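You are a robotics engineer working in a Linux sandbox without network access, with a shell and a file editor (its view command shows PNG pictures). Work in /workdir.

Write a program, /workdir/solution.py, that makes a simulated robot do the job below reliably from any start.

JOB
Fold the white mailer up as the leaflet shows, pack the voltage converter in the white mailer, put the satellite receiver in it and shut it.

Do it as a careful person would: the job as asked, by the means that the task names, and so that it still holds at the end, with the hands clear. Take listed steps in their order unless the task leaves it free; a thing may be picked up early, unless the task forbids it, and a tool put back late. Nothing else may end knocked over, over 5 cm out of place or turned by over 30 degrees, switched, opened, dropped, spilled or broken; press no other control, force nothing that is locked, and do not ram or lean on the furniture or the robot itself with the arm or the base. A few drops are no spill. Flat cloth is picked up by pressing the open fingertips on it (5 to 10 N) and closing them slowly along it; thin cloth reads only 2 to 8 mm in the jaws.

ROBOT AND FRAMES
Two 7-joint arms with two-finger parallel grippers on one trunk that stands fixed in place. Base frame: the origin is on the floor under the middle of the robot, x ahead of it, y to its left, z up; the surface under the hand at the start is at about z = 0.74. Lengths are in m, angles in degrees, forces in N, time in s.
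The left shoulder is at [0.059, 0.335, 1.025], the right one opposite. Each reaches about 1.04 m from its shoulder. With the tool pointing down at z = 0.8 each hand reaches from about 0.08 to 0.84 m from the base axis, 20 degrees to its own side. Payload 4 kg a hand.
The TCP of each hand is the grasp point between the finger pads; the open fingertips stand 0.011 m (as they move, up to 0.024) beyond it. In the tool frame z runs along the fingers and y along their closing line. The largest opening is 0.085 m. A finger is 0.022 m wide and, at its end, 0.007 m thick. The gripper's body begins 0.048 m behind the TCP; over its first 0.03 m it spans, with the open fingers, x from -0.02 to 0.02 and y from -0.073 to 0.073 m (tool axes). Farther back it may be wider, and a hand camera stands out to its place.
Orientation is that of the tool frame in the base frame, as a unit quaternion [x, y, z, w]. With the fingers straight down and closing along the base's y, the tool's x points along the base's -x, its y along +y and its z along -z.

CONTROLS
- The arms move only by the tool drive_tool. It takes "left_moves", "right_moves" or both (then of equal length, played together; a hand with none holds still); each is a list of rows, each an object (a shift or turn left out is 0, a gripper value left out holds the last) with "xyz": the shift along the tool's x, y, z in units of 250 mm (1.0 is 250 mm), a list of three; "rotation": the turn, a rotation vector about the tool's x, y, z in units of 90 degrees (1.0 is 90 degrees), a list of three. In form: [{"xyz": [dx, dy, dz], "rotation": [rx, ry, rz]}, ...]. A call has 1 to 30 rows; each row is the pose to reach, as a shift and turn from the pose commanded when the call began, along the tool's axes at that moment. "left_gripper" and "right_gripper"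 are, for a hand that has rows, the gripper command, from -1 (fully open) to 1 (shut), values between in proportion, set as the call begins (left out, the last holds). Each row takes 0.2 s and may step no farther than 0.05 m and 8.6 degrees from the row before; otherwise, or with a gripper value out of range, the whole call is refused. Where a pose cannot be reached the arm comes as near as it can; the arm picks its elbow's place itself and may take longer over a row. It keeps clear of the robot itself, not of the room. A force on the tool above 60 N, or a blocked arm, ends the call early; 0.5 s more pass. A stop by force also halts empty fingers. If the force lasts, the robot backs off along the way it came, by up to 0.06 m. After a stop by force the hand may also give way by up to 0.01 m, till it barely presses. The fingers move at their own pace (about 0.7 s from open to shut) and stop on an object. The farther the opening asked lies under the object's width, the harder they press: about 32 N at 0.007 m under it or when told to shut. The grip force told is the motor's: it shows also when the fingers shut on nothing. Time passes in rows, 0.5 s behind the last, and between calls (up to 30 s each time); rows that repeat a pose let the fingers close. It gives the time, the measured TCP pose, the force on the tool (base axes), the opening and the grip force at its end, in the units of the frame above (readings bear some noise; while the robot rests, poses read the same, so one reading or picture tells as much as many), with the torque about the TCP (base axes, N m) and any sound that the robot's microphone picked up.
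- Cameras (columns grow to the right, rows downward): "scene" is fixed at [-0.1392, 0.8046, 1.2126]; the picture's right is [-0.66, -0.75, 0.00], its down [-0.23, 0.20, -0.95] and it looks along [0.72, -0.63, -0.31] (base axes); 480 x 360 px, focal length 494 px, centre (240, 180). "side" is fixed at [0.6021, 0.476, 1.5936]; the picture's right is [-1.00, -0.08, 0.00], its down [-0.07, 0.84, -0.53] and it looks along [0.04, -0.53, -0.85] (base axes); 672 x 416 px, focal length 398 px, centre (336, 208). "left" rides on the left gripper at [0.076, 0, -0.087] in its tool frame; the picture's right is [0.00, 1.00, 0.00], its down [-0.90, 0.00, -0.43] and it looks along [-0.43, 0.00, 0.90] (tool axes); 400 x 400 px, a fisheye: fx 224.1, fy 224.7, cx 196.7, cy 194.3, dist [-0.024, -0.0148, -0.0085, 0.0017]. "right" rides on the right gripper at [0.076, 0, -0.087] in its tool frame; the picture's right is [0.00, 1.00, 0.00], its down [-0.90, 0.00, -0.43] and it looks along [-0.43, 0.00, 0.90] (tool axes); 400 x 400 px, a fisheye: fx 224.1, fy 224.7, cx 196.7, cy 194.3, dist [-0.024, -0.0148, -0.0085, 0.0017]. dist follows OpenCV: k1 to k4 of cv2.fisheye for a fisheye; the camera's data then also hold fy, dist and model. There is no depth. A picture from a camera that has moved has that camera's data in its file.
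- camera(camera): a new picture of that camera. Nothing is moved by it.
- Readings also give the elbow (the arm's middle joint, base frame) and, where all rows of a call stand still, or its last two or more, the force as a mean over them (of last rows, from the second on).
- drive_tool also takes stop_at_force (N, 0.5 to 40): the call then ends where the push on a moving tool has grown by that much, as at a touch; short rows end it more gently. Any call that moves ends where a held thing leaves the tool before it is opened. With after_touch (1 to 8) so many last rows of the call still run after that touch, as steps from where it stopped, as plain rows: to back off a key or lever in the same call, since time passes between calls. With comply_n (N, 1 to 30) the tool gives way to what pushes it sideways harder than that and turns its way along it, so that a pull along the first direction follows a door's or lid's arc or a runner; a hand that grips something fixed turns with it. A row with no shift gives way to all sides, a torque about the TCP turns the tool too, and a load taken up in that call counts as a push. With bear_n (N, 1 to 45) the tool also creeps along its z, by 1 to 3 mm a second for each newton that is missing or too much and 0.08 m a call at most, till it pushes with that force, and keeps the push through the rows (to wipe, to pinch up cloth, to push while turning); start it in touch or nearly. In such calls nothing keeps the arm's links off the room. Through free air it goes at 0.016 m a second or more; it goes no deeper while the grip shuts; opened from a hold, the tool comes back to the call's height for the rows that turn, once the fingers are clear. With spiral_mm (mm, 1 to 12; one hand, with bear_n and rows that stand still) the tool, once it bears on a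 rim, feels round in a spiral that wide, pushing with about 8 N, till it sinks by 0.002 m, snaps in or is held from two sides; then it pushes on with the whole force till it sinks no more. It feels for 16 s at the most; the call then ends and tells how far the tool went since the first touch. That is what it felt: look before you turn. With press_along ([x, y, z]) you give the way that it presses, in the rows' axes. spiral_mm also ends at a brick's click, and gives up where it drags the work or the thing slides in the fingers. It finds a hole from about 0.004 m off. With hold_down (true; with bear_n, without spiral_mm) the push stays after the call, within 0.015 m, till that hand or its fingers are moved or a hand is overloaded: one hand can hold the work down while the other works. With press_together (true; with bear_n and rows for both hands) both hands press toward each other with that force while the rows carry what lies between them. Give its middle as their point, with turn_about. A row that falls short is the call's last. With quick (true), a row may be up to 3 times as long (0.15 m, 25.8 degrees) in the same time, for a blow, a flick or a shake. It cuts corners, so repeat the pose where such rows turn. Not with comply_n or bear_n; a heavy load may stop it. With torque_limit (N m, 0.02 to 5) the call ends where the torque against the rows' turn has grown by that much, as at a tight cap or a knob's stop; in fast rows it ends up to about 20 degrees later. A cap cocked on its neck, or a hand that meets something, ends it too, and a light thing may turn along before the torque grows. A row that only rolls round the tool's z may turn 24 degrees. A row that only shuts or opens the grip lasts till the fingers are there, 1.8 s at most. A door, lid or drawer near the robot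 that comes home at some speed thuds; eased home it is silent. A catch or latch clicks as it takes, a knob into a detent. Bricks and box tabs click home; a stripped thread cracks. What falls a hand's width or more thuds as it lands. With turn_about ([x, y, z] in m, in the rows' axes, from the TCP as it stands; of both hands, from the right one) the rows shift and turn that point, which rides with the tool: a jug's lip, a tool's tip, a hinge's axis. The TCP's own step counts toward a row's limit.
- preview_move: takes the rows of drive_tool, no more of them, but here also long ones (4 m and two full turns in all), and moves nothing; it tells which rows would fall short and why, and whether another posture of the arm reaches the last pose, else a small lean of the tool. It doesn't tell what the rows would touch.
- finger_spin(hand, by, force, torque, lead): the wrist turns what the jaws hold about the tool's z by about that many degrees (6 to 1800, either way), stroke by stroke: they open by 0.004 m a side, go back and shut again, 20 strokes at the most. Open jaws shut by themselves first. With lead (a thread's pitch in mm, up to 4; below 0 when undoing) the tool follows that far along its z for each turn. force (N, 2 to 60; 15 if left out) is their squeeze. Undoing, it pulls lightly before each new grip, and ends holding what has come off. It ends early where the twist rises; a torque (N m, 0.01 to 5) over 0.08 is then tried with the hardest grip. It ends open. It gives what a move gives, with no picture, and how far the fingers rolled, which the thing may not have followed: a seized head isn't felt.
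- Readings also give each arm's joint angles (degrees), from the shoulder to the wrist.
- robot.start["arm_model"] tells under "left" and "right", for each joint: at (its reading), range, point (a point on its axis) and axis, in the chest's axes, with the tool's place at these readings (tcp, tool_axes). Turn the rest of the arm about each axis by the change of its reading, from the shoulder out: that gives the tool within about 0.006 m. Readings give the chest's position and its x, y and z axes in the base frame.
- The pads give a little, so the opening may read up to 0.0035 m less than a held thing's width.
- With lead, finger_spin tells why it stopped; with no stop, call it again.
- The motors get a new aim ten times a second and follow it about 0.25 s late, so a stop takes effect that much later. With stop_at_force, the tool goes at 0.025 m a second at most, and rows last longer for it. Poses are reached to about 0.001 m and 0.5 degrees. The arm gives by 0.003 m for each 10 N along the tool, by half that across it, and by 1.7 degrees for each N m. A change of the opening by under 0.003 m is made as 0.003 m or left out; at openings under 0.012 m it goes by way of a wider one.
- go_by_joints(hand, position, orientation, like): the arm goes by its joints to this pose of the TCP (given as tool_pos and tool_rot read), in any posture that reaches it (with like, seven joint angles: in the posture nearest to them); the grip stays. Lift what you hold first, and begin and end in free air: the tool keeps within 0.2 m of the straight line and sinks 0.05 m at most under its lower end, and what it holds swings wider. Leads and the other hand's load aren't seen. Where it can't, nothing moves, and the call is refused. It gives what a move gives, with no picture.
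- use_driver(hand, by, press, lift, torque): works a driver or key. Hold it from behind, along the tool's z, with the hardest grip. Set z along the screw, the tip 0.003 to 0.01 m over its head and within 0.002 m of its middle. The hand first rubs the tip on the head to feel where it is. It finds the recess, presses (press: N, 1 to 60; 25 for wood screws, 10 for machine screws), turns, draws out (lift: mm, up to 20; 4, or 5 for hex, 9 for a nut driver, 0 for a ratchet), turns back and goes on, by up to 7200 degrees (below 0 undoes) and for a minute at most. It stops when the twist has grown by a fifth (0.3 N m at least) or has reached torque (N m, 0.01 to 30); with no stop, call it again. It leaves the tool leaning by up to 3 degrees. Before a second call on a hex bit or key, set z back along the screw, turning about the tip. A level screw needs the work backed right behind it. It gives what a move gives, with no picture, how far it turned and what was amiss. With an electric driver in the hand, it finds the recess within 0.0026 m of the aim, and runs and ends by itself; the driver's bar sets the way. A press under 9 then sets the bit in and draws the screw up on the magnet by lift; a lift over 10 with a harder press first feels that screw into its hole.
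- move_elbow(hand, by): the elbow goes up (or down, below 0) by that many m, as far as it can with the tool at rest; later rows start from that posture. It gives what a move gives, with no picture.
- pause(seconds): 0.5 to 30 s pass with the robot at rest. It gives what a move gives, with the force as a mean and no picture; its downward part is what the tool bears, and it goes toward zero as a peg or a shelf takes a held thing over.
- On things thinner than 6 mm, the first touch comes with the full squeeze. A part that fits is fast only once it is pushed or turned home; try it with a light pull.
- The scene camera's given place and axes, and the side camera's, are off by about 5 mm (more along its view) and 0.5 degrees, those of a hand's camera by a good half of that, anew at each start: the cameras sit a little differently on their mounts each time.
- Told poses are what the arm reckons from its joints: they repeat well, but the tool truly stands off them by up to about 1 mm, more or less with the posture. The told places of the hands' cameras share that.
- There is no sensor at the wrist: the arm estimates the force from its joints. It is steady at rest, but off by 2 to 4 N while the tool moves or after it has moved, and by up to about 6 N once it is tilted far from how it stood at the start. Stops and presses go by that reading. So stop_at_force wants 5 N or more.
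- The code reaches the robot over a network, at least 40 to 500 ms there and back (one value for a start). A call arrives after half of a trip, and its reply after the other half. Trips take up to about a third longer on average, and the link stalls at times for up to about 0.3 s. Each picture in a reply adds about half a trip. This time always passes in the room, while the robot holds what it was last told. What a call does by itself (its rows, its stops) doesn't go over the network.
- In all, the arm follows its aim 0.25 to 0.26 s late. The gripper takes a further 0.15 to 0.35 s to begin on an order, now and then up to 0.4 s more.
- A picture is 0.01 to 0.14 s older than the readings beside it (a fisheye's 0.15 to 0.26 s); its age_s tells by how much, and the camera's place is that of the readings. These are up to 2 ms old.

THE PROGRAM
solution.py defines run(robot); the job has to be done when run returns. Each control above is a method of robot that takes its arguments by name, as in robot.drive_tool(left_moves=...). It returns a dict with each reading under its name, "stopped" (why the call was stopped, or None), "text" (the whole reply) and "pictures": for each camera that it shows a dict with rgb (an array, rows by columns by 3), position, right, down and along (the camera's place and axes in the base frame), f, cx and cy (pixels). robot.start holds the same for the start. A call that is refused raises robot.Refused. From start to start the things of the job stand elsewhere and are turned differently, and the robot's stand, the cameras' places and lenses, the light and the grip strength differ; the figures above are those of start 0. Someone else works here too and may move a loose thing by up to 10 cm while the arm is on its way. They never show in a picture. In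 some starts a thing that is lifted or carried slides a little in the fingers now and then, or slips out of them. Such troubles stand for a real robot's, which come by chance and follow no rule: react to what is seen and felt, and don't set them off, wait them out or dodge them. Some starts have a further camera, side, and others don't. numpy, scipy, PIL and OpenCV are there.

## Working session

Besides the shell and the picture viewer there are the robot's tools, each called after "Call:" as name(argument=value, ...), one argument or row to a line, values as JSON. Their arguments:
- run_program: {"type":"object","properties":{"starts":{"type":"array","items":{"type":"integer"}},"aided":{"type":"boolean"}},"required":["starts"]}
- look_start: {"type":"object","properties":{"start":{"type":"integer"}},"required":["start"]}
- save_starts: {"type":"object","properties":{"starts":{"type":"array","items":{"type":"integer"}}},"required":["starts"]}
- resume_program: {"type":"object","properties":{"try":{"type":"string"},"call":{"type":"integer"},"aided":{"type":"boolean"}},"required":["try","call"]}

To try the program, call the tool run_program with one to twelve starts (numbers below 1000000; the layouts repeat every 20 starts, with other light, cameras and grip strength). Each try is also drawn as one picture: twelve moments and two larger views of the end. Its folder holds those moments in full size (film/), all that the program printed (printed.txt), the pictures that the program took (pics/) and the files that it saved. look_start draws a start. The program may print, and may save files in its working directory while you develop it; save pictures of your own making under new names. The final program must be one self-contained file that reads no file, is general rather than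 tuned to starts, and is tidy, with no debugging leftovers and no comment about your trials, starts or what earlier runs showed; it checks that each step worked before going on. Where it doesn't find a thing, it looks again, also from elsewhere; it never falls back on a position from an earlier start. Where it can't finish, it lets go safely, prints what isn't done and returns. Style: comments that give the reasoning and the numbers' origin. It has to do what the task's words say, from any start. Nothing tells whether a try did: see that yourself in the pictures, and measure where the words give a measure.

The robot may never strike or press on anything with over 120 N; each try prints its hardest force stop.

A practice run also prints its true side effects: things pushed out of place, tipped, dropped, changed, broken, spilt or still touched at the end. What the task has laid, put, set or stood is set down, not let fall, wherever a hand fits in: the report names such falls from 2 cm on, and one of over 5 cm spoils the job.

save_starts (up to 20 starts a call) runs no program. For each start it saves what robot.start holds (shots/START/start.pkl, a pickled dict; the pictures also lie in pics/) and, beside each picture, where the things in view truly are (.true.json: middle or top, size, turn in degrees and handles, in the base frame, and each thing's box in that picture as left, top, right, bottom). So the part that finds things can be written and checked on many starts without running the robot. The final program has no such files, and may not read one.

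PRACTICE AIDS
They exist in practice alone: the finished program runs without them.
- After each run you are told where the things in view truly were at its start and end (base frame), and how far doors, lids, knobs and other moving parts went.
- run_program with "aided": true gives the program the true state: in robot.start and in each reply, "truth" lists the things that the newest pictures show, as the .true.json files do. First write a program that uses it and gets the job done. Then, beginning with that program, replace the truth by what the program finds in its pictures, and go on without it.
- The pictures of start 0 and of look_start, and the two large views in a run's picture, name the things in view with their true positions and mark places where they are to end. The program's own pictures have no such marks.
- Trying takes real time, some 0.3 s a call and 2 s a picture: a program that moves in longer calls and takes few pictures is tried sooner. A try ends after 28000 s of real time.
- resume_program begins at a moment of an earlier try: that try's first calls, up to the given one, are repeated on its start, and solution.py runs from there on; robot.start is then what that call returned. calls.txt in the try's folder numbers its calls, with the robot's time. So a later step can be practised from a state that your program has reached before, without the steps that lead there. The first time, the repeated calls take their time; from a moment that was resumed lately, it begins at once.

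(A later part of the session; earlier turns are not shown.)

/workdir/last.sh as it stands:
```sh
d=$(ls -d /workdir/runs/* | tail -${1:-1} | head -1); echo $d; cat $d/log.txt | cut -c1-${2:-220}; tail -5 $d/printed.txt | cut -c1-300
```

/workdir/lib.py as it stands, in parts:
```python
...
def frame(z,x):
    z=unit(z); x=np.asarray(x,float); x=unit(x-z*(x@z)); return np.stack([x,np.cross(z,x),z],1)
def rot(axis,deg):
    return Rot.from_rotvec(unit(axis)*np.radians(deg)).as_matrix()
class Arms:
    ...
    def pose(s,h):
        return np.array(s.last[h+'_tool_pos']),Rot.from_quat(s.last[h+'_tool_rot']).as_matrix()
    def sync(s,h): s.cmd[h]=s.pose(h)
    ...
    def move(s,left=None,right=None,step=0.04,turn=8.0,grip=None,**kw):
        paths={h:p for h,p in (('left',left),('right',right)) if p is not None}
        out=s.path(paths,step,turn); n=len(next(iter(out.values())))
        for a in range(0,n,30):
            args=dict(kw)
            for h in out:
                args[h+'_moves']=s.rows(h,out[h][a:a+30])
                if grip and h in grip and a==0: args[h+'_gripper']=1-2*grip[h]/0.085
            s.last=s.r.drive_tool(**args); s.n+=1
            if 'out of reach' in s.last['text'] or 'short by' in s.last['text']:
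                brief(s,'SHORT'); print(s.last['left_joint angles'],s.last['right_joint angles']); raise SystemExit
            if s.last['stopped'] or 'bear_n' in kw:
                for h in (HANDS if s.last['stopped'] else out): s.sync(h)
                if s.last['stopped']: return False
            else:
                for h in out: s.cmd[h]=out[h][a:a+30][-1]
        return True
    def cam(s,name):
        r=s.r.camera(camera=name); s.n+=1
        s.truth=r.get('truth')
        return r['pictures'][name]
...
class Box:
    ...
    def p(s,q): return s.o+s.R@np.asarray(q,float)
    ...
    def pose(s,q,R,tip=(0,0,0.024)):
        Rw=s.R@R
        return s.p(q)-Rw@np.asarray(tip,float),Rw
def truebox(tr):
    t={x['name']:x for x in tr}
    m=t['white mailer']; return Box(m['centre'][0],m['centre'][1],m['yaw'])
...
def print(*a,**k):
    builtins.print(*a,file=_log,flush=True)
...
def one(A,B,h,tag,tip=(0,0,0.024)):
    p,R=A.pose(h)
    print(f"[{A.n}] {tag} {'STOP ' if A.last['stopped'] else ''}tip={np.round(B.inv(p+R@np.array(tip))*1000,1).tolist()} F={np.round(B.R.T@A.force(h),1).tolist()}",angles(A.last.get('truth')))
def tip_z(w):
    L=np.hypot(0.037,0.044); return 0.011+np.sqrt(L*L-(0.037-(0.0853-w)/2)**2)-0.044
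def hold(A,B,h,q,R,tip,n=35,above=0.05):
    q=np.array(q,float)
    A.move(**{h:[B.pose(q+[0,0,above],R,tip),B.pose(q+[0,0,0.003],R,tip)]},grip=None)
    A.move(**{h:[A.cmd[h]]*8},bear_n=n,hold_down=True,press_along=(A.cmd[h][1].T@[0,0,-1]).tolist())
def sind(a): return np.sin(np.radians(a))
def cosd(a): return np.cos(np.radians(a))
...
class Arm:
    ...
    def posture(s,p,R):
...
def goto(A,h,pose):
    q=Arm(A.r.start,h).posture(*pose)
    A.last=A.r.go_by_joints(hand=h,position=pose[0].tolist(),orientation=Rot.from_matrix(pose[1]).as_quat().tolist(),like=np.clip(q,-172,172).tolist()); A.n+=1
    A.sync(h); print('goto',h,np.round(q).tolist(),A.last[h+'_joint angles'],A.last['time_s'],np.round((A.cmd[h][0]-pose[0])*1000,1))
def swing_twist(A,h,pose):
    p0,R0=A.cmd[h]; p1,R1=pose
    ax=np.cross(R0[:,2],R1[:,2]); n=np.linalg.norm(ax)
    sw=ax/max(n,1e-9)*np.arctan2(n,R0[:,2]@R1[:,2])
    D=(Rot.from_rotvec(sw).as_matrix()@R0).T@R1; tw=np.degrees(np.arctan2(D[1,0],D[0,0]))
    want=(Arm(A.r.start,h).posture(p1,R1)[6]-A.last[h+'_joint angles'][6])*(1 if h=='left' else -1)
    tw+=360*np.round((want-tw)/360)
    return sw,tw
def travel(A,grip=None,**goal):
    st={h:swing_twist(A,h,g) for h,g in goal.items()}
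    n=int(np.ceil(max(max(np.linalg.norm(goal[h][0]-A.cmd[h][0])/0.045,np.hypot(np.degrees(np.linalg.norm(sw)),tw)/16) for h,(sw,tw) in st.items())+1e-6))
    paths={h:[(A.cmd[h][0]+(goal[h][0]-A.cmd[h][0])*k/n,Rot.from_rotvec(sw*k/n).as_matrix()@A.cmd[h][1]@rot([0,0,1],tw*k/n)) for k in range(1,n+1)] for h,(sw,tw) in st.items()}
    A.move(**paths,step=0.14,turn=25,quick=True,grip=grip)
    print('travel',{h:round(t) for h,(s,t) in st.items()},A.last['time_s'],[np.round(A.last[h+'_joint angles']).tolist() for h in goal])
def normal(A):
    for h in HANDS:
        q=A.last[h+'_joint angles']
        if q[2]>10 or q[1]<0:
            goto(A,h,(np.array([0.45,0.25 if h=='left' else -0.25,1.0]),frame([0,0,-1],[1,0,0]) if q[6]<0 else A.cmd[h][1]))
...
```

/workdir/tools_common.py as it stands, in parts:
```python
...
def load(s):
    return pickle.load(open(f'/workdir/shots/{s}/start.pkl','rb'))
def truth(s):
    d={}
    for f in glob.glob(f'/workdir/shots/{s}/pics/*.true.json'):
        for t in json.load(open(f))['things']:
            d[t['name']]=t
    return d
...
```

```bash
cd /workdir && cat plan.py && cat tools_common.py && ls start0/pics shots/0 shots/0/pics; ls tries 2>/dev/null | tail -5
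```

```text
# offline geometry: panel model, clearances, drawing, IK
import numpy as np, cv2, pickle
from scipy.spatial.transform import Rotation as Rot
import model
from model import rotm, box, corners, EDGES, tip_z
def hand_boxes(w):
    b=model.hand_boxes(w)
    b['wrist']=box([0,0,-0.225],[0.04,0.04,0.08])
    b['cam']=box([0.083,0,-0.100],[0.014,0.015,0.015],rotm([0,1,0],-25.5))
    b['mount']=box([-0.045,0,-0.115],[0.015,0.02,0.02])
    b['vision']=box([0.05,0,-0.16],[0.022,0.047,0.014])
    return b
H=0.0015
def mirror(poly): return [(-a,b) for a,b in poly]
P={}  # name: parent,pivot,axis,poly
P['floor']=(None,None,None,[(-.093,-.054),(.093,-.054),(.093,.054),(-.093,.054)])
P['F']=('floor',(0,-.054),(-1,0,0),[(-.09,-.054),(.09,-.054),(.09,-.1145),(-.09,-.1145)])
P['B']=('floor',(0,.054),(1,0,0),[(-.09,.054),(.09,.054),(.09,.115),(-.09,.115)])
P['L']=('B',(0,.115),(1,0,0),[(-.082,.115),(.082,.115),(.082,.2195),(-.082,.2195)])
P['T']=('L',(0,.2195),(1,0,0),[(-.077,.2195),(.077,.2195),(.077,.255),(.071,.268),(.058,.274),(-.058,.274),(-.071,.268),(-.077,.255)])
for s,n in ((1,'r'),(-1,'l')):
    m=(lambda p:p) if s>0 else mirror; ax=(0,-s,0)
    P[n+'O']=('floor',(s*.0934,0),ax,m([(.0934,-.054),(.1543,-.054),(.1543,.054),(.0934,.054)]))
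    P[n+'T']=(n+'O',(s*.1543,0),ax,m([(.1543,-.052),(.161,-.052),(.161,.052),(.1543,.052)]))
    P[n+'I']=(n+'T',(s*.161,0),ax,m([(.161,-.051),(.219,-.048),(.219,.048),(.161,.051)]))
    for t,e in ((-1,'F'),(1,'B')):
        P[n+e]=(e,(s*.09,0),ax,m([(.09,t*.057),(.139,t*.057),(.139,t*.097),(.115,t*.112),(.09,t*.112)]))
    P[n+'W']=('L',(s*.082,0),ax,m([(.082,.117),(.095,.120),(.11,.130),(.123,.144),(.134,.160),(.134,.194),(.082,.212)]))
def samples(poly,d=0.004):
    poly=np.array(poly); pts=[]
    for a,b in zip(poly,np.roll(poly,-1,0)):
        n=max(1,int(np.linalg.norm(b-a)/0.002)); pts+=[a+(b-a)*k/n for k in range(n)]
    lo,hi=poly.min(0),poly.max(0); c=(poly*1e5).astype(np.int32)
    pts+=[(x,y) for x in np.arange(lo[0],hi[0],d) for y in np.arange(lo[1],hi[1],d) if cv2.pointPolygonTest(c,(x*1e5,y*1e5),False)>0]
    pts=np.array(pts); return np.c_[pts,np.full(len(pts),H)]
S={n:samples(p[3]) for n,p in P.items()}
def tf(n,ang):
    par,piv,ax,_=P[n]
    if par is None: return np.eye(3),np.zeros(3)
    R0,t0=tf(par,ang); R=rotm(ax,ang.get(n,0)); c=np.array([*piv,H])
    return R0@R,R0@(c-R@c)+t0
def panel_pts(ang):
    out={}
    for n in P:
        R,t=tf(n,ang); out[n]=S[n]@R.T+t
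    return out
def sdf(b,pts):
    c,h,R=b; q=np.abs((pts-c)@R)-h
_hp={}
def hand_pts(w):
    k=round(w,4)
    if k not in _hp:
        out={}
        for n,(c,h,R) in hand_boxes(w).items():
            g=[np.linspace(-x,x,max(2,int(2*x/0.006)+1)) for x in h]
            G=np.stack(np.meshgrid(*g),-1).reshape(-1,3); G=G[(np.abs(np.abs(G)-h)<1e-9).any(1)]
            if n in('wrist','base2'):
                r=np.hypot(G[:,0],G[:,1]); G[:,:2]*=np.minimum(1,h[0]/np.maximum(r,1e-9))[:,None]
            out[n]=G@R.T+c
        _hp[k]=out
    return _hp[k]
def hsdf(n,b,q):
    if n in('wrist','base2'):
        c,h,R=b; d=np.c_[np.hypot(q[:,0],q[:,1])-h[0],np.abs(q[:,2]-c[2])-h[2]]
        return np.linalg.norm(np.maximum(d,0),axis=1)+np.minimum(d.max(1),0)
    return sdf(b,q)
def clear_panels(pose,w,ang,lim=0.012):
    p,R=pose; out=[]; B=hand_boxes(w)
    for pn,pts in panel_pts(ang).items():
        q=(pts-p)@R
        ds={n:hsdf(n,b,q).min()-H for n,b in B.items()}
        pads=min((d,n) for n,d in ds.items() if n.startswith('pad')); rest=min((d,n) for n,d in ds.items() if not n.startswith('pad'))
        for d,n in (pads,rest):
            if d<lim: out.append(f'{pn}:{n}={d*1000:.1f}')
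    z=min(((v@R.T+p)[:,2].min(),n) for n,v in hand_pts(w).items() if not n.startswith(('pad','back')))
    if z[0]<lim: out.append(f'table:{z[1]}={z[0]*1000:.1f}')
    return ' '.join(out)
def clear_hands(a,wa,b,wb):
    best=(9,'','')
    Bb=hand_boxes(wb)
    for n,pts in hand_pts(wa).items():
        q=(pts@a[1].T+a[0]-b[0])@b[1]
        for m,bx in Bb.items():
            d=hsdf(m,bx,q).min()
            if d<best[0]: best=(d,n,m)
    return f'{best[0]*1000:.0f}({best[1]},{best[2]})'
def draw(hands,ang,views=((0,0),(90,0),(0,90)),S_=1100,size=(520,440),centre=(0,0.02,0.12)):
    ims=[]
    for az,el in views:
        V=rotm([1,0,0],el)@rotm([0,0,1],-az); im=np.full((size[1],size[0],3),255,np.uint8)
        def px(X):
            Y=(np.asarray(X)-centre)@V.T; return np.c_[size[0]/2+Y[:,0]*S_,size[1]/2-Y[:,2]*S_].round().astype(np.int32)
        for n in P:
            R,t=tf(n,ang); X=np.c_[np.array(P[n][3]),np.full(len(P[n][3]),H)]@R.T+t
            cv2.polylines(im,[px(X)],True,(0,0,0),1,cv2.LINE_AA)
        for ((p,R),w),col in zip(hands,((200,0,0),(0,0,220))):
            for b in hand_boxes(w).values():
                uv=px(corners(b)@R.T+p)
                for i,j in EDGES: cv2.line(im,tuple(uv[i]),tuple(uv[j]),col,1,cv2.LINE_AA)
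        ims.append(im)
    return np.hstack(ims)
def unit(v):
    v=np.asarray(v,float); return v/np.linalg.norm(v)
def frame(z,x):
    z=unit(z); x=np.asarray(x,float); x=unit(x-z*(x@z)); return np.stack([x,np.cross(z,x),z],1)
rot=rotm
def pose(q,R,tip): return np.asarray(q,float)-R@np.asarray(tip,float),R
# ---- arm
class Arm:
    def __init__(s,start,h):
        m=start['arm_model'][h]; s.at=np.array(m['at']); s.rng=np.array(m['range']); s.pt=np.array(m['point'])+start['chest position']
        s.ax=np.array([unit(a) for a in m['axis']]); s.tcp=np.array(m['tcp'])+start['chest position']; s.R=Rot.from_matrix(np.array(m['tool_axes']).T).as_matrix()
    def fk(s,q):
        R=np.eye(3); t=np.zeros(3); pts=[]; axs=[]
        for i in range(7):
            pts.append(R@s.pt[i]+t); axs.append(R@s.ax[i])
            Q=Rot.from_rotvec(s.ax[i]*np.radians(q[i]-s.at[i])).as_matrix()
            t=R@(s.pt[i]-Q@s.pt[i])+t; R=R@Q
        return R@s.tcp+t,R@s.R,np.array(pts),np.array(axs)
    def ik(s,p,R,q,it=30):
        q=np.array(q,float); mid=s.rng.mean(1); half=(s.rng[:,1]-s.rng[:,0])/2
        for k in range(it):
            p0,R0,pts,axs=s.fk(q)
            e=np.r_[p-p0,0.3*Rot.from_matrix(R@R0.T).as_rotvec()]
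            J=np.r_[np.cross(axs,p0-pts).T,0.3*axs.T]
            Ji=J.T@np.linalg.inv(J@J.T+1e-5*np.eye(6))
            g=-0.06*((q-mid)/half)**7
            dq=Ji@e+(np.eye(7)-Ji@J)@g*(k<it-4)
            q=np.clip(q+np.degrees(dq)*min(1,0.3/max(np.abs(dq).max(),1e-9)),s.rng[:,0]+1,s.rng[:,1]-1)
        p0,R0,pts,_=s.fk(q)
        return q,np.linalg.norm(p-p0)+0.3*Rot.from_matrix(R@R0.T).magnitude(),pts
import pickle, json, glob, numpy as np, cv2
def load(s):
    return pickle.load(open(f'/workdir/shots/{s}/start.pkl','rb'))
def truth(s):
    d={}
    for f in glob.glob(f'/workdir/shots/{s}/pics/*.true.json'):
        for t in json.load(open(f))['things']:
            d[t['name']]=t
    return d
def save(name,rgb):
    cv2.imwrite('/workdir/v/'+name, cv2.cvtColor(rgb,cv2.COLOR_RGB2BGR))
def project(p,P):
    d=P-np.asarray(p['position'])
    x=d@np.asarray(p['right']); y=d@np.asarray(p['down']); z=d@np.asarray(p['along'])
    if p.get('model')=='fisheye':
        r=np.hypot(x,y); th=np.arctan2(r,z); k=p['dist']
        td=th*(1+k[0]*th**2+k[1]*th**4+k[2]*th**6+k[3]*th**8)
        s=td/np.maximum(r,1e-9)
        return np.stack([p['cx']+p['f']*x*s,p['cy']+p['fy']*y*s],-1)
    return np.stack([p['cx']+p['f']*x/z,p['cy']+p['f']*y/z],-1)
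def ray(p,u,v):
    if p.get('model')=='fisheye':
        x=(u-p['cx'])/p['f']; y=(v-p['cy'])/p['fy']; td=np.hypot(x,y); th=td; k=p['dist']
        for _ in range(20):
            th=td/(1+k[0]*th**2+k[1]*th**4+k[2]*th**6+k[3]*th**8)
        s=np.sin(th)/max(td,1e-9); d=np.array([x*s,y*s,np.cos(th)])
    else:
        d=np.array([(u-p['cx'])/p['f'],(v-p['cy'])/p['f'],1])
    return d[0]*np.asarray(p['right'])+d[1]*np.asarray(p['down'])+d[2]*np.asarray(p['along'])
def onplane(p,u,v,z=0.74):
    d=ray(p,u,v); o=np.asarray(p['position']); return o+d*(z-o[2])/d[2]
def loadpic(path):
    p=json.load(open(path+'.json')); p['rgb']=cv2.cvtColor(cv2.imread(path+'.png'),cv2.COLOR_BGR2RGB); return p
shots/0:
pics
start.pkl

shots/0/pics:
000_left.json
000_left.png
000_left.true.json
000_right.json
000_right.png
000_right.true.json
000_scene.json
000_scene.png
000_scene.true.json
000_side.json
000_side.png
000_side.true.json

start0/pics:
000_left.json
000_left.png
000_right.json
000_right.png
000_scene.json
000_scene.png
000_side.json
000_side.png
```

View /workdir/start0/pics/000_side.png

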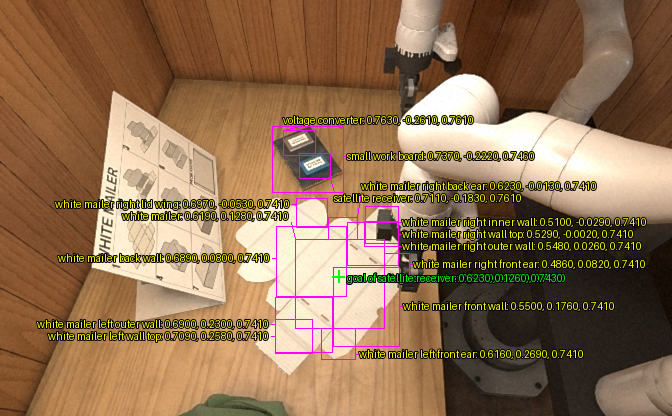

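```bash
cd /workdir && ls v runs | head -80; python -c "
from tools_common import *
t=truth(0)
for k,v in t.items(): print(k,{a:b for a,b in v.items() if a not in('name','box')})
" | cut -c1-420; cat model.py
```

```text
runs:
002_start6
003_start6
004_start6
005_start6
006_start6
007_start6
008_start6
009_start6
010_start6
011_start6
012_start6
013_start6
014_start6
015_start6
016_start6
017_start6
018_start6
019_start11
020_start11
021_start11

v:
a.png
all0.png
all1.png
all2.png
all3.png
b.png
rect11.png
rect13.png
rect14.png
rect16.png
rect4.png
rect6.png
top0.png
top1.png
white mailer {'centre': [0.619, 0.128, 0.741], 'size': [0.186, 0.108, 0.003], 'yaw': -125.0, 'tilt': 0, 'foot_top_z': [0.74, 0.743]}
voltage converter {'centre': [0.763, -0.261, 0.761], 'size': [0.074, 0.052, 0.018], 'yaw': 34.0, 'tilt': 0, 'foot_top_z': [0.752, 0.77]}
white mailer inside {'top': [0.623, 0.126, 0.743], 'size': [0.142, 0.081], 'yaw': -125.0}
satellite receiver {'centre': [0.711, -0.183, 0.761], 'size': [0.07, 0.048, 0.018], 'yaw': 34.0, 'tilt': 0, 'foot_top_z': [0.752, 0.77]}
white mailer front wall {'centre': [0.55, 0.176, 0.741], 'moves': 'turns', 'axis': [0.57, 0.82, 0.0], 'pivot': [0.575, 0.159, 0.741], 'now': 0.0, 'shut_open': [90.0, 0.0]}
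white mailer right front ear {'centre': [0.486, 0.082, 0.741], 'handles': [[0.479, 0.065, 0.741]], 'moves': 'turns', 'axis': [-0.82, 0.57, 0.0], 'pivot': [0.498, 0.103, 0.741], 'now': -0.0, 'shut_open': [90.0, 0.0]}
white mailer left front ear {'centre': [0.616, 0.269, 0.741], 'handles': [[0.629, 0.282, 0.741]], 'moves': 'turns', 'axis': [0.82, -0.57, 0.0], 'pivot': [0.6, 0.251, 0.741], 'now': -0.0, 'shut_open': [90.0, 0.0]}
white mailer right inner wall {'centre': [0.51, -0.029, 0.741], 'handles': [[0.497, -0.047, 0.741]], 'moves': 'turns', 'axis': [-0.82, 0.57, 0.0], 'pivot': [0.527, -0.004, 0.741], 'now': 0.0, 'shut_open': [90.0, 0.0]}
white mailer right outer wall {'centre': [0.548, 0.026, 0.741], 'moves': 'turns', 'axis': [-0.82, 0.57, 0.0], 'pivot': [0.566, 0.051, 0.741], 'now': -0.0, 'shut_open': [90.0, 0.0]}
white mailer left outer wall {'centre': [0.69, 0.23, 0.741], 'moves': 'turns', 'axis': [0.82, -0.57, 0.0], 'pivot': [0.672, 0.205, 0.741], 'now': -0.0, 'shut_open': [90.0, 0.0]}
white mailer right wall top {'centre': [0.529, -0.002, 0.741], 'moves': 'turns', 'axis': [-0.82, 0.57, 0.0], 'pivot': [0.531, 0.001, 0.741], 'now': 0.0, 'shut_open': [90.0, 0.0]}
white mailer back wall {'centre': [0.689, 0.08, 0.741], 'moves': 'turns', 'axis': [-0.57, -0.82, 0.0], 'pivot': [0.664, 0.097, 0.741], 'now': -0.0, 'shut_open': [90.0, 0.0]}
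white mailer right back ear {'centre': [0.623, -0.013, 0.741], 'handles': [[0.609, -0.025, 0.741]], 'moves': 'turns', 'axis': [-0.82, 0.57, 0.0], 'pivot': [0.638, 0.006, 0.741], 'now': 0.0, 'shut_open': [90.0, 0.0]}
white mailer left wall top {'centre': [0.709, 0.258, 0.741], 'moves': 'turns', 'axis': [0.82, -0.57, 0.0], 'pivot': [0.707, 0.255, 0.741], 'now': 0.0, 'shut_open': [90.0, 0.0]}
small work board {'centre': [0.737, -0.222, 0.746], 'size': [0.12, 0.19, 0.012], 'yaw': 34.0, 'tilt': 0, 'foot_top_z': [0.74, 0.752]}
white mailer right lid wing {'centre': [0.697, -0.053, 0.741], 'handles': [[0.694, -0.077, 0.741]], 'moves': 'turns', 'axis': [-0.82, 0.57, 0.0], 'pivot': [0.709, -0.034, 0.741], 'now': 0.0, 'shut_open': [90.0, 0.0]}
import numpy as np
from scipy.spatial.transform import Rotation as Rot
def rotm(axis,deg): return Rot.from_rotvec(np.asarray(axis,float)/np.linalg.norm(axis)*np.radians(deg)).as_matrix()
def box(c,h,R=np.eye(3)): return (np.array(c,float),np.array(h,float),R)
def link(a,b,hx,ht):
    # a,b (y,z) end points
    a=np.array(a); b=np.array(b); d=b-a; L=np.linalg.norm(d); d=d/L
    R=np.array([[1,0,0],[0,d[1],d[0]],[0,-d[0],d[1]]])
    m=(a+b)/2
    return box([0,m[0],m[1]],[hx,ht,L/2+ht*0.7],R)
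def r2(v,a):
    c,s=np.cos(a),np.sin(a); return np.array([c*v[0]-s*v[1],s*v[0]+c*v[1]])
def grip_angle(w):
    # spring link (0.037,0.044) turns inward
    L=np.hypot(0.037,0.044); a0=np.arctan2(0.044,0.037)
    return np.arccos((0.037-(0.0853-w)/2)/L)-a0
def tip_z(w):
    return 0.011+r2([0.037,0.044],grip_angle(w))[1]-0.044
def hand_boxes(w):
    Z=0.1384; a=grip_angle(w); out={}
    for s,nm in ((1,'+'),(-1,'-')):
        f=lambda p:(s*p[0],p[1]-Z)
        p0=np.array([0.0132,0.0609]); p1=p0+r2([0.037,0.044],a)
        d0=np.array([0.0306,0.0549]); d1=d0+r2([0.0315,-0.0041],a)
        c1=p1+np.array([0.018,-0.0065])
        t=tip_z(w)
        out['pad'+nm]=box([0,s*(w/2+0.0038),t-0.01875],[0.011,0.0038,0.01875])
        out['back'+nm]=link(f(p1+[0.001,0.004]),f(p1+[0.0,0.028]),0.0075,0.0055)
        out['fol'+nm]=link(f(p1),f(c1),0.0135,0.006)
        out['spring'+nm]=link(f(p0),f(p1),0.0195,0.006)
        out['coup'+nm]=link(f(c1),f(d1),0.0115,0.0065)
        out['drv'+nm]=link(f(d0),f(d1),0.009,0.006)
    out['base']=box([0,0,-0.085],[0.03,0.042,0.022])
    out['base2']=box([0,0,-0.125],[0.0375,0.0375,0.022])
    out['wrist']=box([0,0,-0.215],[0.042,0.042,0.07])
    out['cam']=box([0.083,0,-0.102],[0.017,0.017,0.018],rotm([0,1,0],-25.5))
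    out['bracket']=box([0.055,0,-0.122],[0.028,0.01,0.005],rotm([0,1,0],-25.5))
    out['mount']=box([-0.047,0,-0.125],[0.012,0.02,0.02])
    out['vision']=box([0.055,0,-0.165],[0.022,0.047,0.014])
    return out
def corners(b):
    c,h,R=b
    return np.array([c+R@(h*np.array([i,j,k])) for i in (-1,1) for j in (-1,1) for k in (-1,1)])
EDGES=[(i,j) for i in range(8) for j in range(i+1,8) if bin(i^j).count('1')==1]
```

```bash
cd /workdir && python -c "
from tools_common import *
for s in range(20):
    t=truth(s); m=t['white mailer']; b=t.get('small work board',{})
    print(s,m['centre'][:2],m['yaw'],b.get('centre',[0])[:2],b.get('yaw'),[ (k,v['centre'],v.get('size'),v.get('yaw')) for k,v in t.items() if not k.startswith(('white mailer','small work','voltage','satellite'))])
" | cut -c1-250
cat > exp.py <<'E'
def run(robot):
    A=Arms(robot); B=truebox(robot.start['truth']); normal(A)
    H=rot([0,1,0],35)@frame([0,0,-1],[0,1,0]); ht=(0,0.0075,0.024)
    X=frame([0,0,-1],[0,-1,0]); ot=(0,0,0.011)
    # drag with the open left hand
    c=np.array([0,0.02,0.003])
    travel(A,left=B.pose(c+[0,0,0.06],X,ot),right=B.pose([0.2,0.0,0.2],H,ht),grip={'right':0})
    A.move(left=[B.pose(c+[0,0,0.003],X,ot),B.pose(c+[0,0,-0.005],X,ot),B.pose(c+[0,0,-0.005],X,ot)],step=0.02); one(A,B,'left','press',ot)
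    o=B.p([0,0.05,0]); N=Box(o[0]-0.05,o[1]+0.02,-90)
    A.move(left=[N.pose(c+[0,0,-0.005],X,ot)],step=0.01,turn=4); one(A,N,'left','drag',ot); print(N.o)
    A.move(left=[N.pose(c+[0,0,0.08],X,ot)]); one(A,N,'left','up',ot)
    B=truebox(A.last['truth'])
    Y=frame([0,0,-1],[1,0,0]); w=0.085
    # left wing's front edge: from (-.082,.212) to (-.134,.194)
    k=19; R=rot([0,0,1],k)@rot([1,0,0],-3)@frame([0,0,-1],[-1,0,0]); tip=(0,w/2,tip_z(w))
    n=np.array([-sind(k),cosd(k),0]); E=np.array([-0.108,0.203,0]); push=0.004; L=E[1]-0.054
    travel(A,left=B.pose(E+n*0.008+[0,0,0.05],R,tip),right=B.pose([0.03,-0.03,0.03],H,ht))
    hold(A,B,'right',[0.03,-0.03,0.003],H,ht,n=45,above=0.015)
    def T(d,z): return B.pose(E+n*d+[0,0,z],R,tip)
    z=-0.0012
    A.move(left=[T(0.008,0.008),T(0.007,0.003),T(0.007,z),T(0.007,z)]+[T(-x,z) for x in list(np.arange(-0.005,push,0.002))+[push]]); one(A,B,'left','push',tip)
    def lift(b,h=0.0): return B.pose(np.array([E[0]+push*sind(k),0.054+(L-push)*cosd(b),(L-push)*sind(b)-h]),R,tip)
    for a in (np.arange(0.4,5,0.4),np.arange(5,12,1),np.arange(12,25,2),np.arange(26,41,2)):
        A.move(left=[lift(b) for b in a]); one(A,B,'left',f'rise {a[-1]}',tip)
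    A.cam('scene')
E
cat lib.py exp.py > solution.py
```

```text
0 [0.619, 0.128] -125.0 [0.737, -0.222] 34.0 []
1 [0.512, 0.056] -76.0 [0] None []
2 [0.372, 0.013] -109.0 [0] None []
3 [0.4, 0.043] -96.0 [0] None []
4 [0.368, 0.089] -97.0 [0.554, -0.29] 116.0 []
5 [0.464, 0.137] -36.0 [0] None []
6 [0.382, 0.066] -80.0 [0.542, -0.335] -14.0 []
7 [0.466, 0.104] -74.0 [0.582, -0.31] -30.0 []
8 [0.499, 0.051] -114.0 [0.615, -0.238] 74.0 []
9 [0.614, 0.058] -94.0 [0.718, -0.254] -120.0 []
10 [0.423, 0.143] -97.0 [0.445, -0.301] 28.0 []
11 [0.379, 0.042] -94.0 [0.467, -0.298] -129.0 []
12 [0.423, 0.003] -70.0 [0.596, -0.296] 116.0 []
13 [0.373, 0.066] -85.0 [0.359, -0.306] -43.0 []
14 [0.352, 0.044] -126.0 [0.428, -0.335] 1.0 []
15 [0.376, 0.112] -67.0 [0.388, -0.313] -79.0 []
16 [0.529, 0.061] -129.0 [0] None []
17 [0.505, 0.076] -126.0 [0.492, -0.285] 108.0 []
18 [0.419, 0.081] -125.0 [0] None []
19 [0.469, -0.017] -119.0 [0.654, -0.331] -149.0 []
```

Call:
run_program(
  starts=[6],
  aided=true,
)

```text
start 6: the program ran to its end; ended at 27 s after 13 calls; force stops 0; side effects: pm box is still touched; pm box left dust is still touched; picture: runs/022_start6/film.png
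truly, at the start (base frame, m): white mailer middle [0.382, 0.066, 0.741], turned -80.0 degrees; voltage converter middle [0.53, -0.381, 0.761], turned -14.0 degrees; white mailer inside top [0.386, 0.067, 0.743], turned -80.0 degrees; satellite receiver middle [0.554, -0.289, 0.761], turned -14.0 degrees; small work board middle [0.542, -0.335, 0.746], turned -14.0 degrees; white mailer front wall middle [0.299, 0.052, 0.741], turned to 0.0 degrees (shut 90.0, open 0.0); white mailer right outer wall middle [0.403, -0.056, 0.741], turned to -0.0 degrees (shut 90.0, open 0.0); white mailer back wall middle [0.465, 0.081, 0.741], turned to -0.0 degrees (shut 90.0, open 0.0); white mailer right front ear middle [0.32, -0.06, 0.741], turned to -0.0 degrees (shut 90.0, open 0.0); white mailer right back ear middle [0.483, -0.032, 0.741], turned to 0.0 degrees (shut 90.0, open 0.0); white mailer right wall top middle [0.409, -0.089, 0.741], turned to 0.0 degrees (shut 90.0, open 0.0); white mailer left outer wall middle [0.36, 0.188, 0.741], turned to -0.0 degrees (shut 90.0, open 0.0); white mailer left front ear middle [0.28, 0.164, 0.741], turned to -0.0 degrees (shut 90.0, open 0.0); white mailer right inner wall middle [0.415, -0.122, 0.741], turned to 0.0 degrees (shut 90.0, open 0.0); white mailer left back ear middle [0.444, 0.192, 0.741], turned to 0.0 degrees (shut 90.0, open 0.0); white mailer lid middle [0.547, 0.095, 0.741], turned to -0.0 degrees (shut 90.0, open 0.0)
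truly, at the end (base frame, m): white mailer middle [0.38, 0.085, 0.741], turned -83.0 degrees; voltage converter middle [0.53, -0.381, 0.761], turned -14.0 degrees; white mailer inside top [0.384, 0.086, 0.743], turned -83.0 degrees; satellite receiver middle [0.554, -0.289, 0.761], turned -14.0 degrees; white mailer left lid wing middle [0.509, 0.206, 0.81], turned to 9.1 degrees (shut 90.0, open 0.0); white mailer front wall middle [0.296, 0.075, 0.742], turned to 0.0 degrees (shut 90.0, open 0.0); white mailer right outer wall middle [0.395, -0.038, 0.742], turned to 0.0 degrees (shut 90.0, open 0.0); white mailer right front ear middle [0.311, -0.038, 0.742], turned to 0.0 degrees (shut 90.0, open 0.0); white mailer lid middle [0.524, 0.103, 0.807], turned to 15.0 degrees (shut 90.0, open 0.0); white mailer left back ear middle [0.445, 0.208, 0.756], turned to 0.0 degrees (shut 90.0, open 0.0); white mailer back wall middle [0.46, 0.095, 0.756], turned to 28.9 degrees (shut 90.0, open 0.0); white mailer tuck flap middle [0.581, 0.11, 0.862], turned to -0.0 degrees (shut 90.0, open 0.0); white mailer right wall top middle [0.399, -0.071, 0.742], turned to -0.0 degrees (shut 90.0, open 0.0); white mailer right back ear middle [0.472, -0.018, 0.756], turned to 0.0 degrees (shut 90.0, open 0.0); white mailer right inner wall middle [0.403, -0.104, 0.742], turned to -0.0 degrees (shut 90.0, open 0.0); white mailer left front ear middle [0.284, 0.188, 0.742], turned to 0.0 degrees (shut 90.0, open 0.0)
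truly, parts that move: white mailer front wall turns from 90 (shut) to 0 (open) degrees: 0 at the start, 0 to 0 on the way, 0 at the end; white mailer right outer wall turns from 90 (shut) to 0 (open) degrees: -0 at the start, -0 to -0 on the way, 0 at the end; white mailer back wall turns from 90 (shut) to 0 (open) degrees: -0 at the start, -0 to 28.9 on the way, 28.9 at the end; white mailer right front ear turns from 90 (shut) to 0 (open) degrees: -0 at the start, -0 to -0 on the way, 0 at the end; white mailer right back ear turns from 90 (shut) to 0 (open) degrees: 0 at the start, 0 to 0 on the way, 0 at the end; white mailer right wall top turns from 90 (shut) to 0 (open) degrees: 0 at the start, 0 to 0 on the way, -0 at the end; white mailer left outer wall turns from 90 (shut) to 0 (open) degrees: -0 at the start, -0 to -0 on the way, 0 at the end; white mailer left front ear turns from 90 (shut) to 0 (open) degrees: -0 at the start, -0 to -0 on the way, 0 at the end
```

```bash
cd /workdir && ./last.sh
```

```text
/workdir/runs/022_start6
travel {'left': -10, 'right': 170} 3.0 [[35.0, 34.0, -3.0, 108.0, 2.0, 38.0, 130.0], [-8.0, 21.0, -13.0, 109.0, -36.0, 59.0, 26.0]]
[2] press tip=[-0.0, 20.2, 2.9] F=[-1.9, -1.4, 13.6] M[0.382, 0.066, 0.741] -80.0 tilt0
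[3] drag tip=[3.4, 22.4, 2.3] F=[2.4, 1.2, 9.6] M[0.381, 0.084, 0.741] -83.0 tilt0
[0.3812 0.0947 0.74  ]
[4] up STOP tip=[-0.5, 20.0, 55.4] F=[-1.1, -0.1, 0.5] M[0.38, 0.085, 0.742] -83.0 tilt0
travel {'left': -296, 'right': 2} 11.5 [[52.0, 67.0, 79.0, 94.0, -67.0, 81.0, -79.0], [8.0, 47.0, -35.0, 120.0, -62.0, 8.0, 38.0]]
[8] push tip=[-108.3, 203.8, 0.6] F=[-3.7, 9.8, -0.3] M[0.38, 0.085, 0.741] -83.0 tilt0
[9] rise 4.800000000000001 tip=[-108.9, 202.5, 13.3] F=[-3.7, 9.2, 1.0] M[0.38, 0.085, 0.741] -83.0 tilt0 LLW=2.2 L=3.1 BW=2.7
[10] rise 11 tip=[-108.7, 200.1, 28.9] F=[-2.9, 7.9, 1.6] M[0.38, 0.085, 0.741] -83.0 tilt0 LLW=4.7 L=6.8 BW=6.2
[11] rise 24 tip=[-108.9, 189.2, 60.2] F=[-4.0, 6.7, 1.2] M[0.38, 0.085, 0.741] -83.0 tilt0 LLW=7.9 L=13.5 BW=14.3
[12] rise 40 tip=[-109.0, 167.5, 95.7] F=[-3.6, 6.5, 4.0] M[0.38, 0.085, 0.741] -83.0 tilt0 LLW=9.1 L=15.0 BW=28.9
```

```bash
cd /workdir && ls runs | tail -2 && cat runs/022_start6/calls.txt | cut -c1-260
```

```text
021_start11
022_start6
1 3.0 s drive_tool
2 4.6 s drive_tool
3 5.7 s drive_tool
4 6.7 s drive_tool
5 11.5 s drive_tool
6 12.5 s drive_tool
7 14.7 s drive_tool
8 17.4 s drive_tool
9 20.4 s drive_tool
10 22.4 s drive_tool
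11 24.3 s drive_tool
12 26.5 s drive_tool
13 26.6 s camera
```

View /workdir/runs/022_start6/film.png

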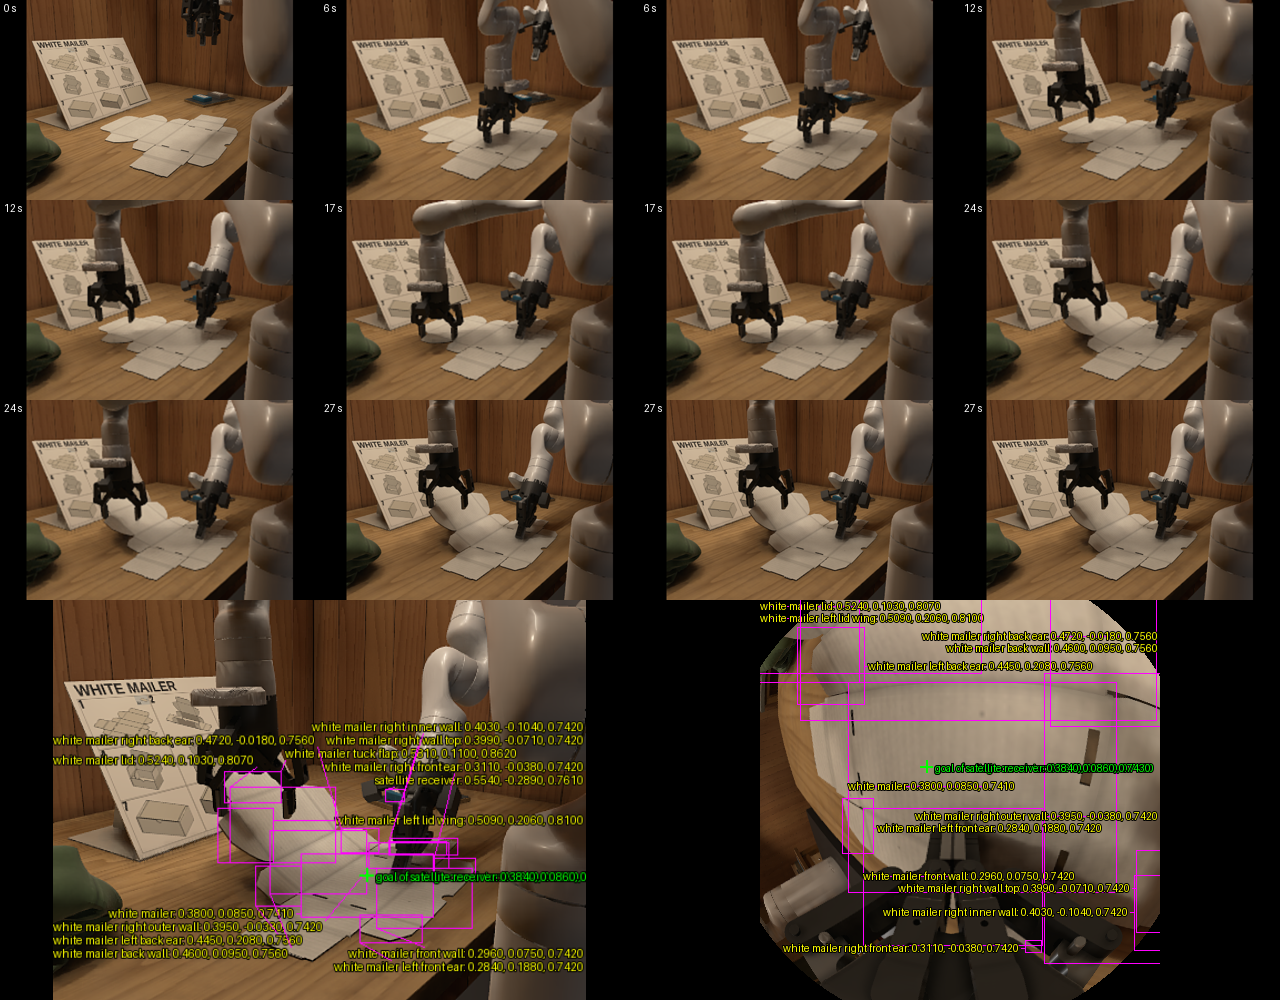

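```bash
cd /workdir && python - <<'E'
import re
s=open('lib.py').read()
s=s.replace("""                if s.last['stopped']: return False""","""                if s.last['stopped']:
                    print('   STOPPED:',str(s.last['stopped'])[:200]); return False""")
s=s.replace("q=Arm(A.r.start,h).posture(*pose)","q=Arm(MODEL,h).posture(*pose)").replace("want=(Arm(A.r.start,h)","want=(Arm(MODEL,h)")
from tools_common import *
st=load(4)
s+="\nMODEL="+repr({'arm_model':st['arm_model'],'chest position':[0,0,1.025]})+"\n"
s+='''
SIDE={'left':-1,'right':1}
def tool(cam,out=0,fwd=0,yaw=0):
    R=frame([0,0,-1],[0,-1,0] if cam=='front' else [-1,0,0])
    return rot([0,0,1],yaw)@rot([1,0,0],fwd)@rot([0,1,0],out)@R
def mp(B,h,q,R,tip):
    s=SIDE[h]; M=np.diag([s,1,1]); N=np.diag([1,s,1])
    return B.pose(M@np.asarray(q,float),M@R@N,N@np.asarray(tip,float))
def rep(A,B,h,tag,tip=(0,0,0.024)):
    one(A,B,h,tag,(tip[0],tip[1]*SIDE[h],tip[2]))
def press(A,h,n):
    A.move(**{h:[A.cmd[h]]*8},bear_n=n,hold_down=True,press_along=(A.cmd[h][1].T@[0,0,-1]).tolist())
def rise(A,h,dz):
    p,R=A.cmd[h]; A.move(**{h:[(p+[0,0,dz],R)]},step=0.03); A.sync(h)
'''
open('lib.py','w').write(s)
print(st['chest position'], [load(k)['chest position'] for k in (0,5,9)])
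E
cat > sk.py <<'E'
def hold_floor(A,B,h,u,v,out=35,fwd=0,n=40):
    R=tool('front',out,fwd); tip=(0,-0.0075,0.024)
    A.move(**{h:[mp(B,h,[u,v,0.03],R,tip),mp(B,h,[u,v,0.006],R,tip)]})
    press(A,h,n)
def front_wall(A,B,h,top=135):
    u=0.04; L=0.0605; e=-0.1145; w=.085; push=0.0055; z=-0.0012
    R=tool('in',fwd=3); tip=(0.0,-w/2,tip_z(w))
    def T(v,z): return mp(B,h,[u,v,z],R,tip)
    def lift(b,d=0.0): return T(e+push*cosd(b)+L-L*cosd(b),(L-push*0.5)*sind(b)-d)
    go=lambda P,**k:A.move(**{h:P},**k)
    go([T(e-0.006,0.02),T(e-0.006,0.008),T(e-0.005,0.003),T(e-0.005,z),T(e-0.005,z)]+[T(e+x,z) for x in list(np.arange(-0.003,push,0.002))+[push]]); rep(A,B,h,'push',tip)
    go([lift(b) for b in list(range(1,13))+list(range(14,41,2))]); rep(A,B,h,'rise',tip)
    hv=e+L+0.001; d=0.012
    def arc(a,r=L-d): return T(hv-r*cosd(a)-0.0015*sind(a),0.0025+r*sind(a)-0.0015*cosd(a))
    def fw(a): return lift(a,d) if a<90 else arc(a)
    go([lift(30),lift(20),T(e-0.008,0.02),T(e-0.008,0.004)]+[fw(a) for a in list(range(18,top,6))+[top]],step=0.01); rep(A,B,h,'fold',tip)
    go([fw(a) for a in range(top,50,-12)]+[T(e+0.01,0.05),T(e+0.01,0.09)],step=0.02); rep(A,B,h,'free',tip)
def back_wall(A,B,h,top=125):
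    w=0.085; k=19; push=0.0035; z=-0.0012
    R=tool('in',fwd=-3,yaw=-k); tip=(0,w/2,tip_z(w)); n=np.array([sind(k),cosd(k),0]); E=np.array([0.108,0.203,0]); L=E[1]-0.054
    go=lambda P,**k:A.move(**{h:P},**k)
    def T(d,z): return mp(B,h,E+n*d+[0,0,z],R,tip)
    go([T(0.007,0.12),T(0.007,0.02),T(0.006,0.008),T(0.005,0.003),T(0.005,z),T(0.005,z)]+[T(-x,z) for x in list(np.arange(-0.003,push,0.002))+[push]]); rep(A,B,h,'push',tip)
    def lift(b,r,d=0.0,R=R,u=E[0]-push*sind(k)): return mp(B,h,[u,0.054+r*cosd(b),r*sind(b)-d],R,tip)
    go([lift(b,L-push) for b in list(np.arange(0.4,5,0.4))+list(range(5,12))+list(range(12,33,2))]); rep(A,B,h,'rise',tip)
    R2=tool('in',fwd=-3); r=0.150; d=0.012
    go([lift(b,L-push) for b in (26,20,14)]+[lift(14,L+0.008),lift(7,L+0.01,d,R2,0.114)],step=0.015); rep(A,B,h,'off',tip)
    def fw(a): return lift(a,r-0.002*cosd(a),d,R2,0.114) if a<90 else lift(a,r-d,0,R2,0.114)
    for a0,a1 in ((10,40),(44,88),(92,top)):
        go([fw(a) for a in list(range(a0,a1,4))+[a1]],step=0.015); rep(A,B,h,f'fold {a1}',tip)
    go([fw(a) for a in range(top,50,-8)]+[lift(50,r+0.015,d,R2,0.114),lift(60,r+0.06,0,R2,0.2)],step=0.025); rep(A,B,h,'free',tip)
E
cat > exp.py <<'E'
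def run(robot):
    A=Arms(robot); B=truebox(robot.start['truth']); normal(A)
    travel(A,left=mp(B,'left',[0.04,-0.12,0.08],tool('in',fwd=3),(0,-0.0425,0.011)),right=mp(B,'right',[0.08,0.03,0.08],tool('front',35),(0,0,0.024)),grip={'right':0})
    hold_floor(A,B,'right',0.06,0.03)
    front_wall(A,B,'left')
    rise(A,'right',0.03)
    hold_floor(A,B,'right',0.078,-0.036,fwd=8)
    back_wall(A,B,'left')
    A.cam('scene')
E
cat > mk.sh <<'E'
cat lib.py sk.py exp.py > solution.py; python -c "import ast;ast.parse(open('solution.py').read())"
E
chmod +x mk.sh; ./mk.sh
```

```text
[0.0, 0.0002, 1.0249] [[0.0002, -0.0, 1.0249], [0.0, -0.0001, 1.0249], [0.0001, -0.0001, 1.0247]]
```

Call:
run_program(
  starts=[4],
  aided=true,
)

```text
start 4: the program ran to its end; ended at 59 s after 18 calls; force stops 0; side effects: pm box is still touched; picture: runs/023_start4/film.png
truly, at the start (base frame, m): white mailer middle [0.368, 0.089, 0.741], turned -97.0 degrees; voltage converter middle [0.596, -0.269, 0.761], turned 116.0 degrees; white mailer inside top [0.372, 0.088, 0.743], turned -97.0 degrees; satellite receiver middle [0.512, -0.311, 0.761], turned 116.0 degrees; small work board middle [0.554, -0.29, 0.746], turned 116.0 degrees; white mailer back wall middle [0.452, 0.078, 0.741], turned to -0.0 degrees (shut 90.0, open 0.0); white mailer lid middle [0.534, 0.068, 0.741], turned to -0.0 degrees (shut 90.0, open 0.0); white mailer left back ear middle [0.464, 0.192, 0.741], turned to 0.0 degrees (shut 90.0, open 0.0); white mailer right back ear middle [0.437, -0.034, 0.741], turned to 0.0 degrees (shut 90.0, open 0.0); white mailer left lid wing middle [0.547, 0.172, 0.741], turned to 0.0 degrees (shut 90.0, open 0.0); white mailer right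 lid wing middle [0.522, -0.035, 0.741], turned to 0.0 degrees (shut 90.0, open 0.0); white mailer left outer wall middle [0.383, 0.212, 0.741], turned to -0.0 degrees (shut 90.0, open 0.0); white mailer right outer wall middle [0.353, -0.034, 0.741], turned to -0.0 degrees (shut 90.0, open 0.0); white mailer tuck flap middle [0.613, 0.059, 0.741], turned to -0.0 degrees (shut 90.0, open 0.0); white mailer front wall middle [0.285, 0.099, 0.741], turned to 0.0 degrees (shut 90.0, open 0.0); white mailer left wall top middle [0.387, 0.246, 0.741], turned to 0.0 degrees (shut 90.0, open 0.0)
truly, at the end (base frame, m): white mailer middle [0.369, 0.09, 0.742], turned -97.0 degrees; voltage converter middle [0.596, -0.269, 0.761], turned 116.0 degrees; white mailer inside top [0.373, 0.09, 0.743], turned -97.0 degrees; satellite receiver middle [0.512, -0.311, 0.761], turned 116.0 degrees; white mailer right front ear middle [0.272, -0.012, 0.742], turned to -0.0 degrees (shut 90.0, open 0.0); white mailer right outer wall middle [0.354, -0.033, 0.742], turned to 0.0 degrees (shut 90.0, open 0.0); white mailer right wall top middle [0.349, -0.066, 0.742], turned to -0.0 degrees (shut 90.0, open 0.0); white mailer front wall middle [0.285, 0.101, 0.742], turned to 0.1 degrees (shut 90.0, open 0.0); white mailer right inner wall middle [0.345, -0.099, 0.742], turned to -0.0 degrees (shut 90.0, open 0.0); white mailer right back ear middle [0.437, -0.033, 0.743], turned to 0.0 degrees (shut 90.0, open 0.0); white mailer back wall middle [0.453, 0.08, 0.743], turned to 3.5 degrees (shut 90.0, open 0.0); white mailer left front ear middle [0.3, 0.213, 0.742], turned to 0.0 degrees (shut 90.0, open 0.0); white mailer right lid wing middle [0.522, -0.034, 0.748], turned to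 0.0 degrees (shut 90.0, open 0.0); white mailer left back ear middle [0.465, 0.193, 0.743], turned to 0.0 degrees (shut 90.0, open 0.0); white mailer left outer wall middle [0.384, 0.213, 0.742], turned to 0.0 degrees (shut 90.0, open 0.0); white mailer left lid wing middle [0.548, 0.173, 0.748], turned to 0.8 degrees (shut 90.0, open 0.0)
truly, parts that move: white mailer back wall turns from 90 (shut) to 0 (open) degrees: -0 at the start, -0 to 21.6 on the way, 3.5 at the end; white mailer lid turns from 90 (shut) to 0 (open) degrees: -0 at the start, -0.5 to 13.6 on the way, -0.5 at the end; white mailer left back ear turns from 90 (shut) to 0 (open) degrees: 0 at the start, 0 to 0 on the way, 0 at the end; white mailer right back ear turns from 90 (shut) to 0 (open) degrees: 0 at the start, 0 to 0 on the way, 0 at the end; white mailer left lid wing turns from 90 (shut) to 0 (open) degrees: 0 at the start, 0 to 7.7 on the way, 0.8 at the end; white mailer right lid wing turns from 90 (shut) to 0 (open) degrees: 0 at the start, 0 to 0 on the way, 0 at the end; white mailer left outer wall turns from 90 (shut) to 0 (open) degrees: -0 at the start, -0 to -0 on the way, 0 at the end; white mailer right outer wall turns from 90 (shut) to 0 (open) degrees: -0 at the start, -0 to -0 on the way, 0 at the end
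```

```bash
cd /workdir && ./last.sh
```

```text
/workdir/runs/023_start4
travel {'left': -83, 'right': 367} 5.8 [[38.0, 20.0, -4.0, 132.0, 7.0, 26.0, 50.0], [46.0, 33.0, 28.0, 128.0, -91.0, 44.0, -130.0]]
[4] push tip=[-40.0, -113.6, 0.1] F=[0.4, -5.6, 5.1] M[0.368, 0.089, 0.741] -97.0 tilt0
[5] rise tip=[-39.9, -96.9, 37.4] F=[2.1, -0.4, 0.2] M[0.37, 0.09, 0.741] -98.0 tilt0
[6] fold tip=[-39.6, -20.7, 38.1] F=[0.7, -1.4, 0.8] M[0.37, 0.09, 0.741] -98.0 tilt0
[7] free tip=[-39.7, -104.5, 89.4] F=[1.1, -0.3, 0.5] M[0.37, 0.09, 0.741] -98.0 tilt0
[11] push tip=[-110.6, 204.6, 0.0] F=[-3.1, 7.6, 1.6] M[0.369, 0.09, 0.742] -97.0 tilt0
[12] rise tip=[-110.4, 180.7, 78.2] F=[-2.5, 4.7, 1.4] M[0.369, 0.09, 0.742] -97.0 tilt0 LLW=7.7 L=13.6 BW=21.6
[13] off tip=[-113.9, 211.0, 6.2] F=[2.4, 0.5, 0.4] M[0.369, 0.09, 0.742] -97.0 tilt0 LLW=0.9 BW=3.5
[14] fold 40 tip=[-113.8, 167.7, 83.7] F=[2.2, 0.8, 0.4] M[0.369, 0.09, 0.742] -97.0 tilt0 LLW=0.8 BW=3.5
[15] fold 88 tip=[-113.7, 58.8, 137.5] F=[-0.9, 1.9, 2.5] M[0.369, 0.09, 0.742] -97.0 tilt0 BW=3.5
[16] fold 125 tip=[-113.6, -24.8, 112.9] F=[1.2, 1.5, 2.0] M[0.369, 0.09, 0.742] -97.0 tilt0 BW=3.5
[17] free tip=[-200.1, 158.6, 182.0] F=[0.3, -0.1, 2.2] M[0.369, 0.09, 0.742] -97.0 tilt0 BW=3.5 LLW=0.8
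```

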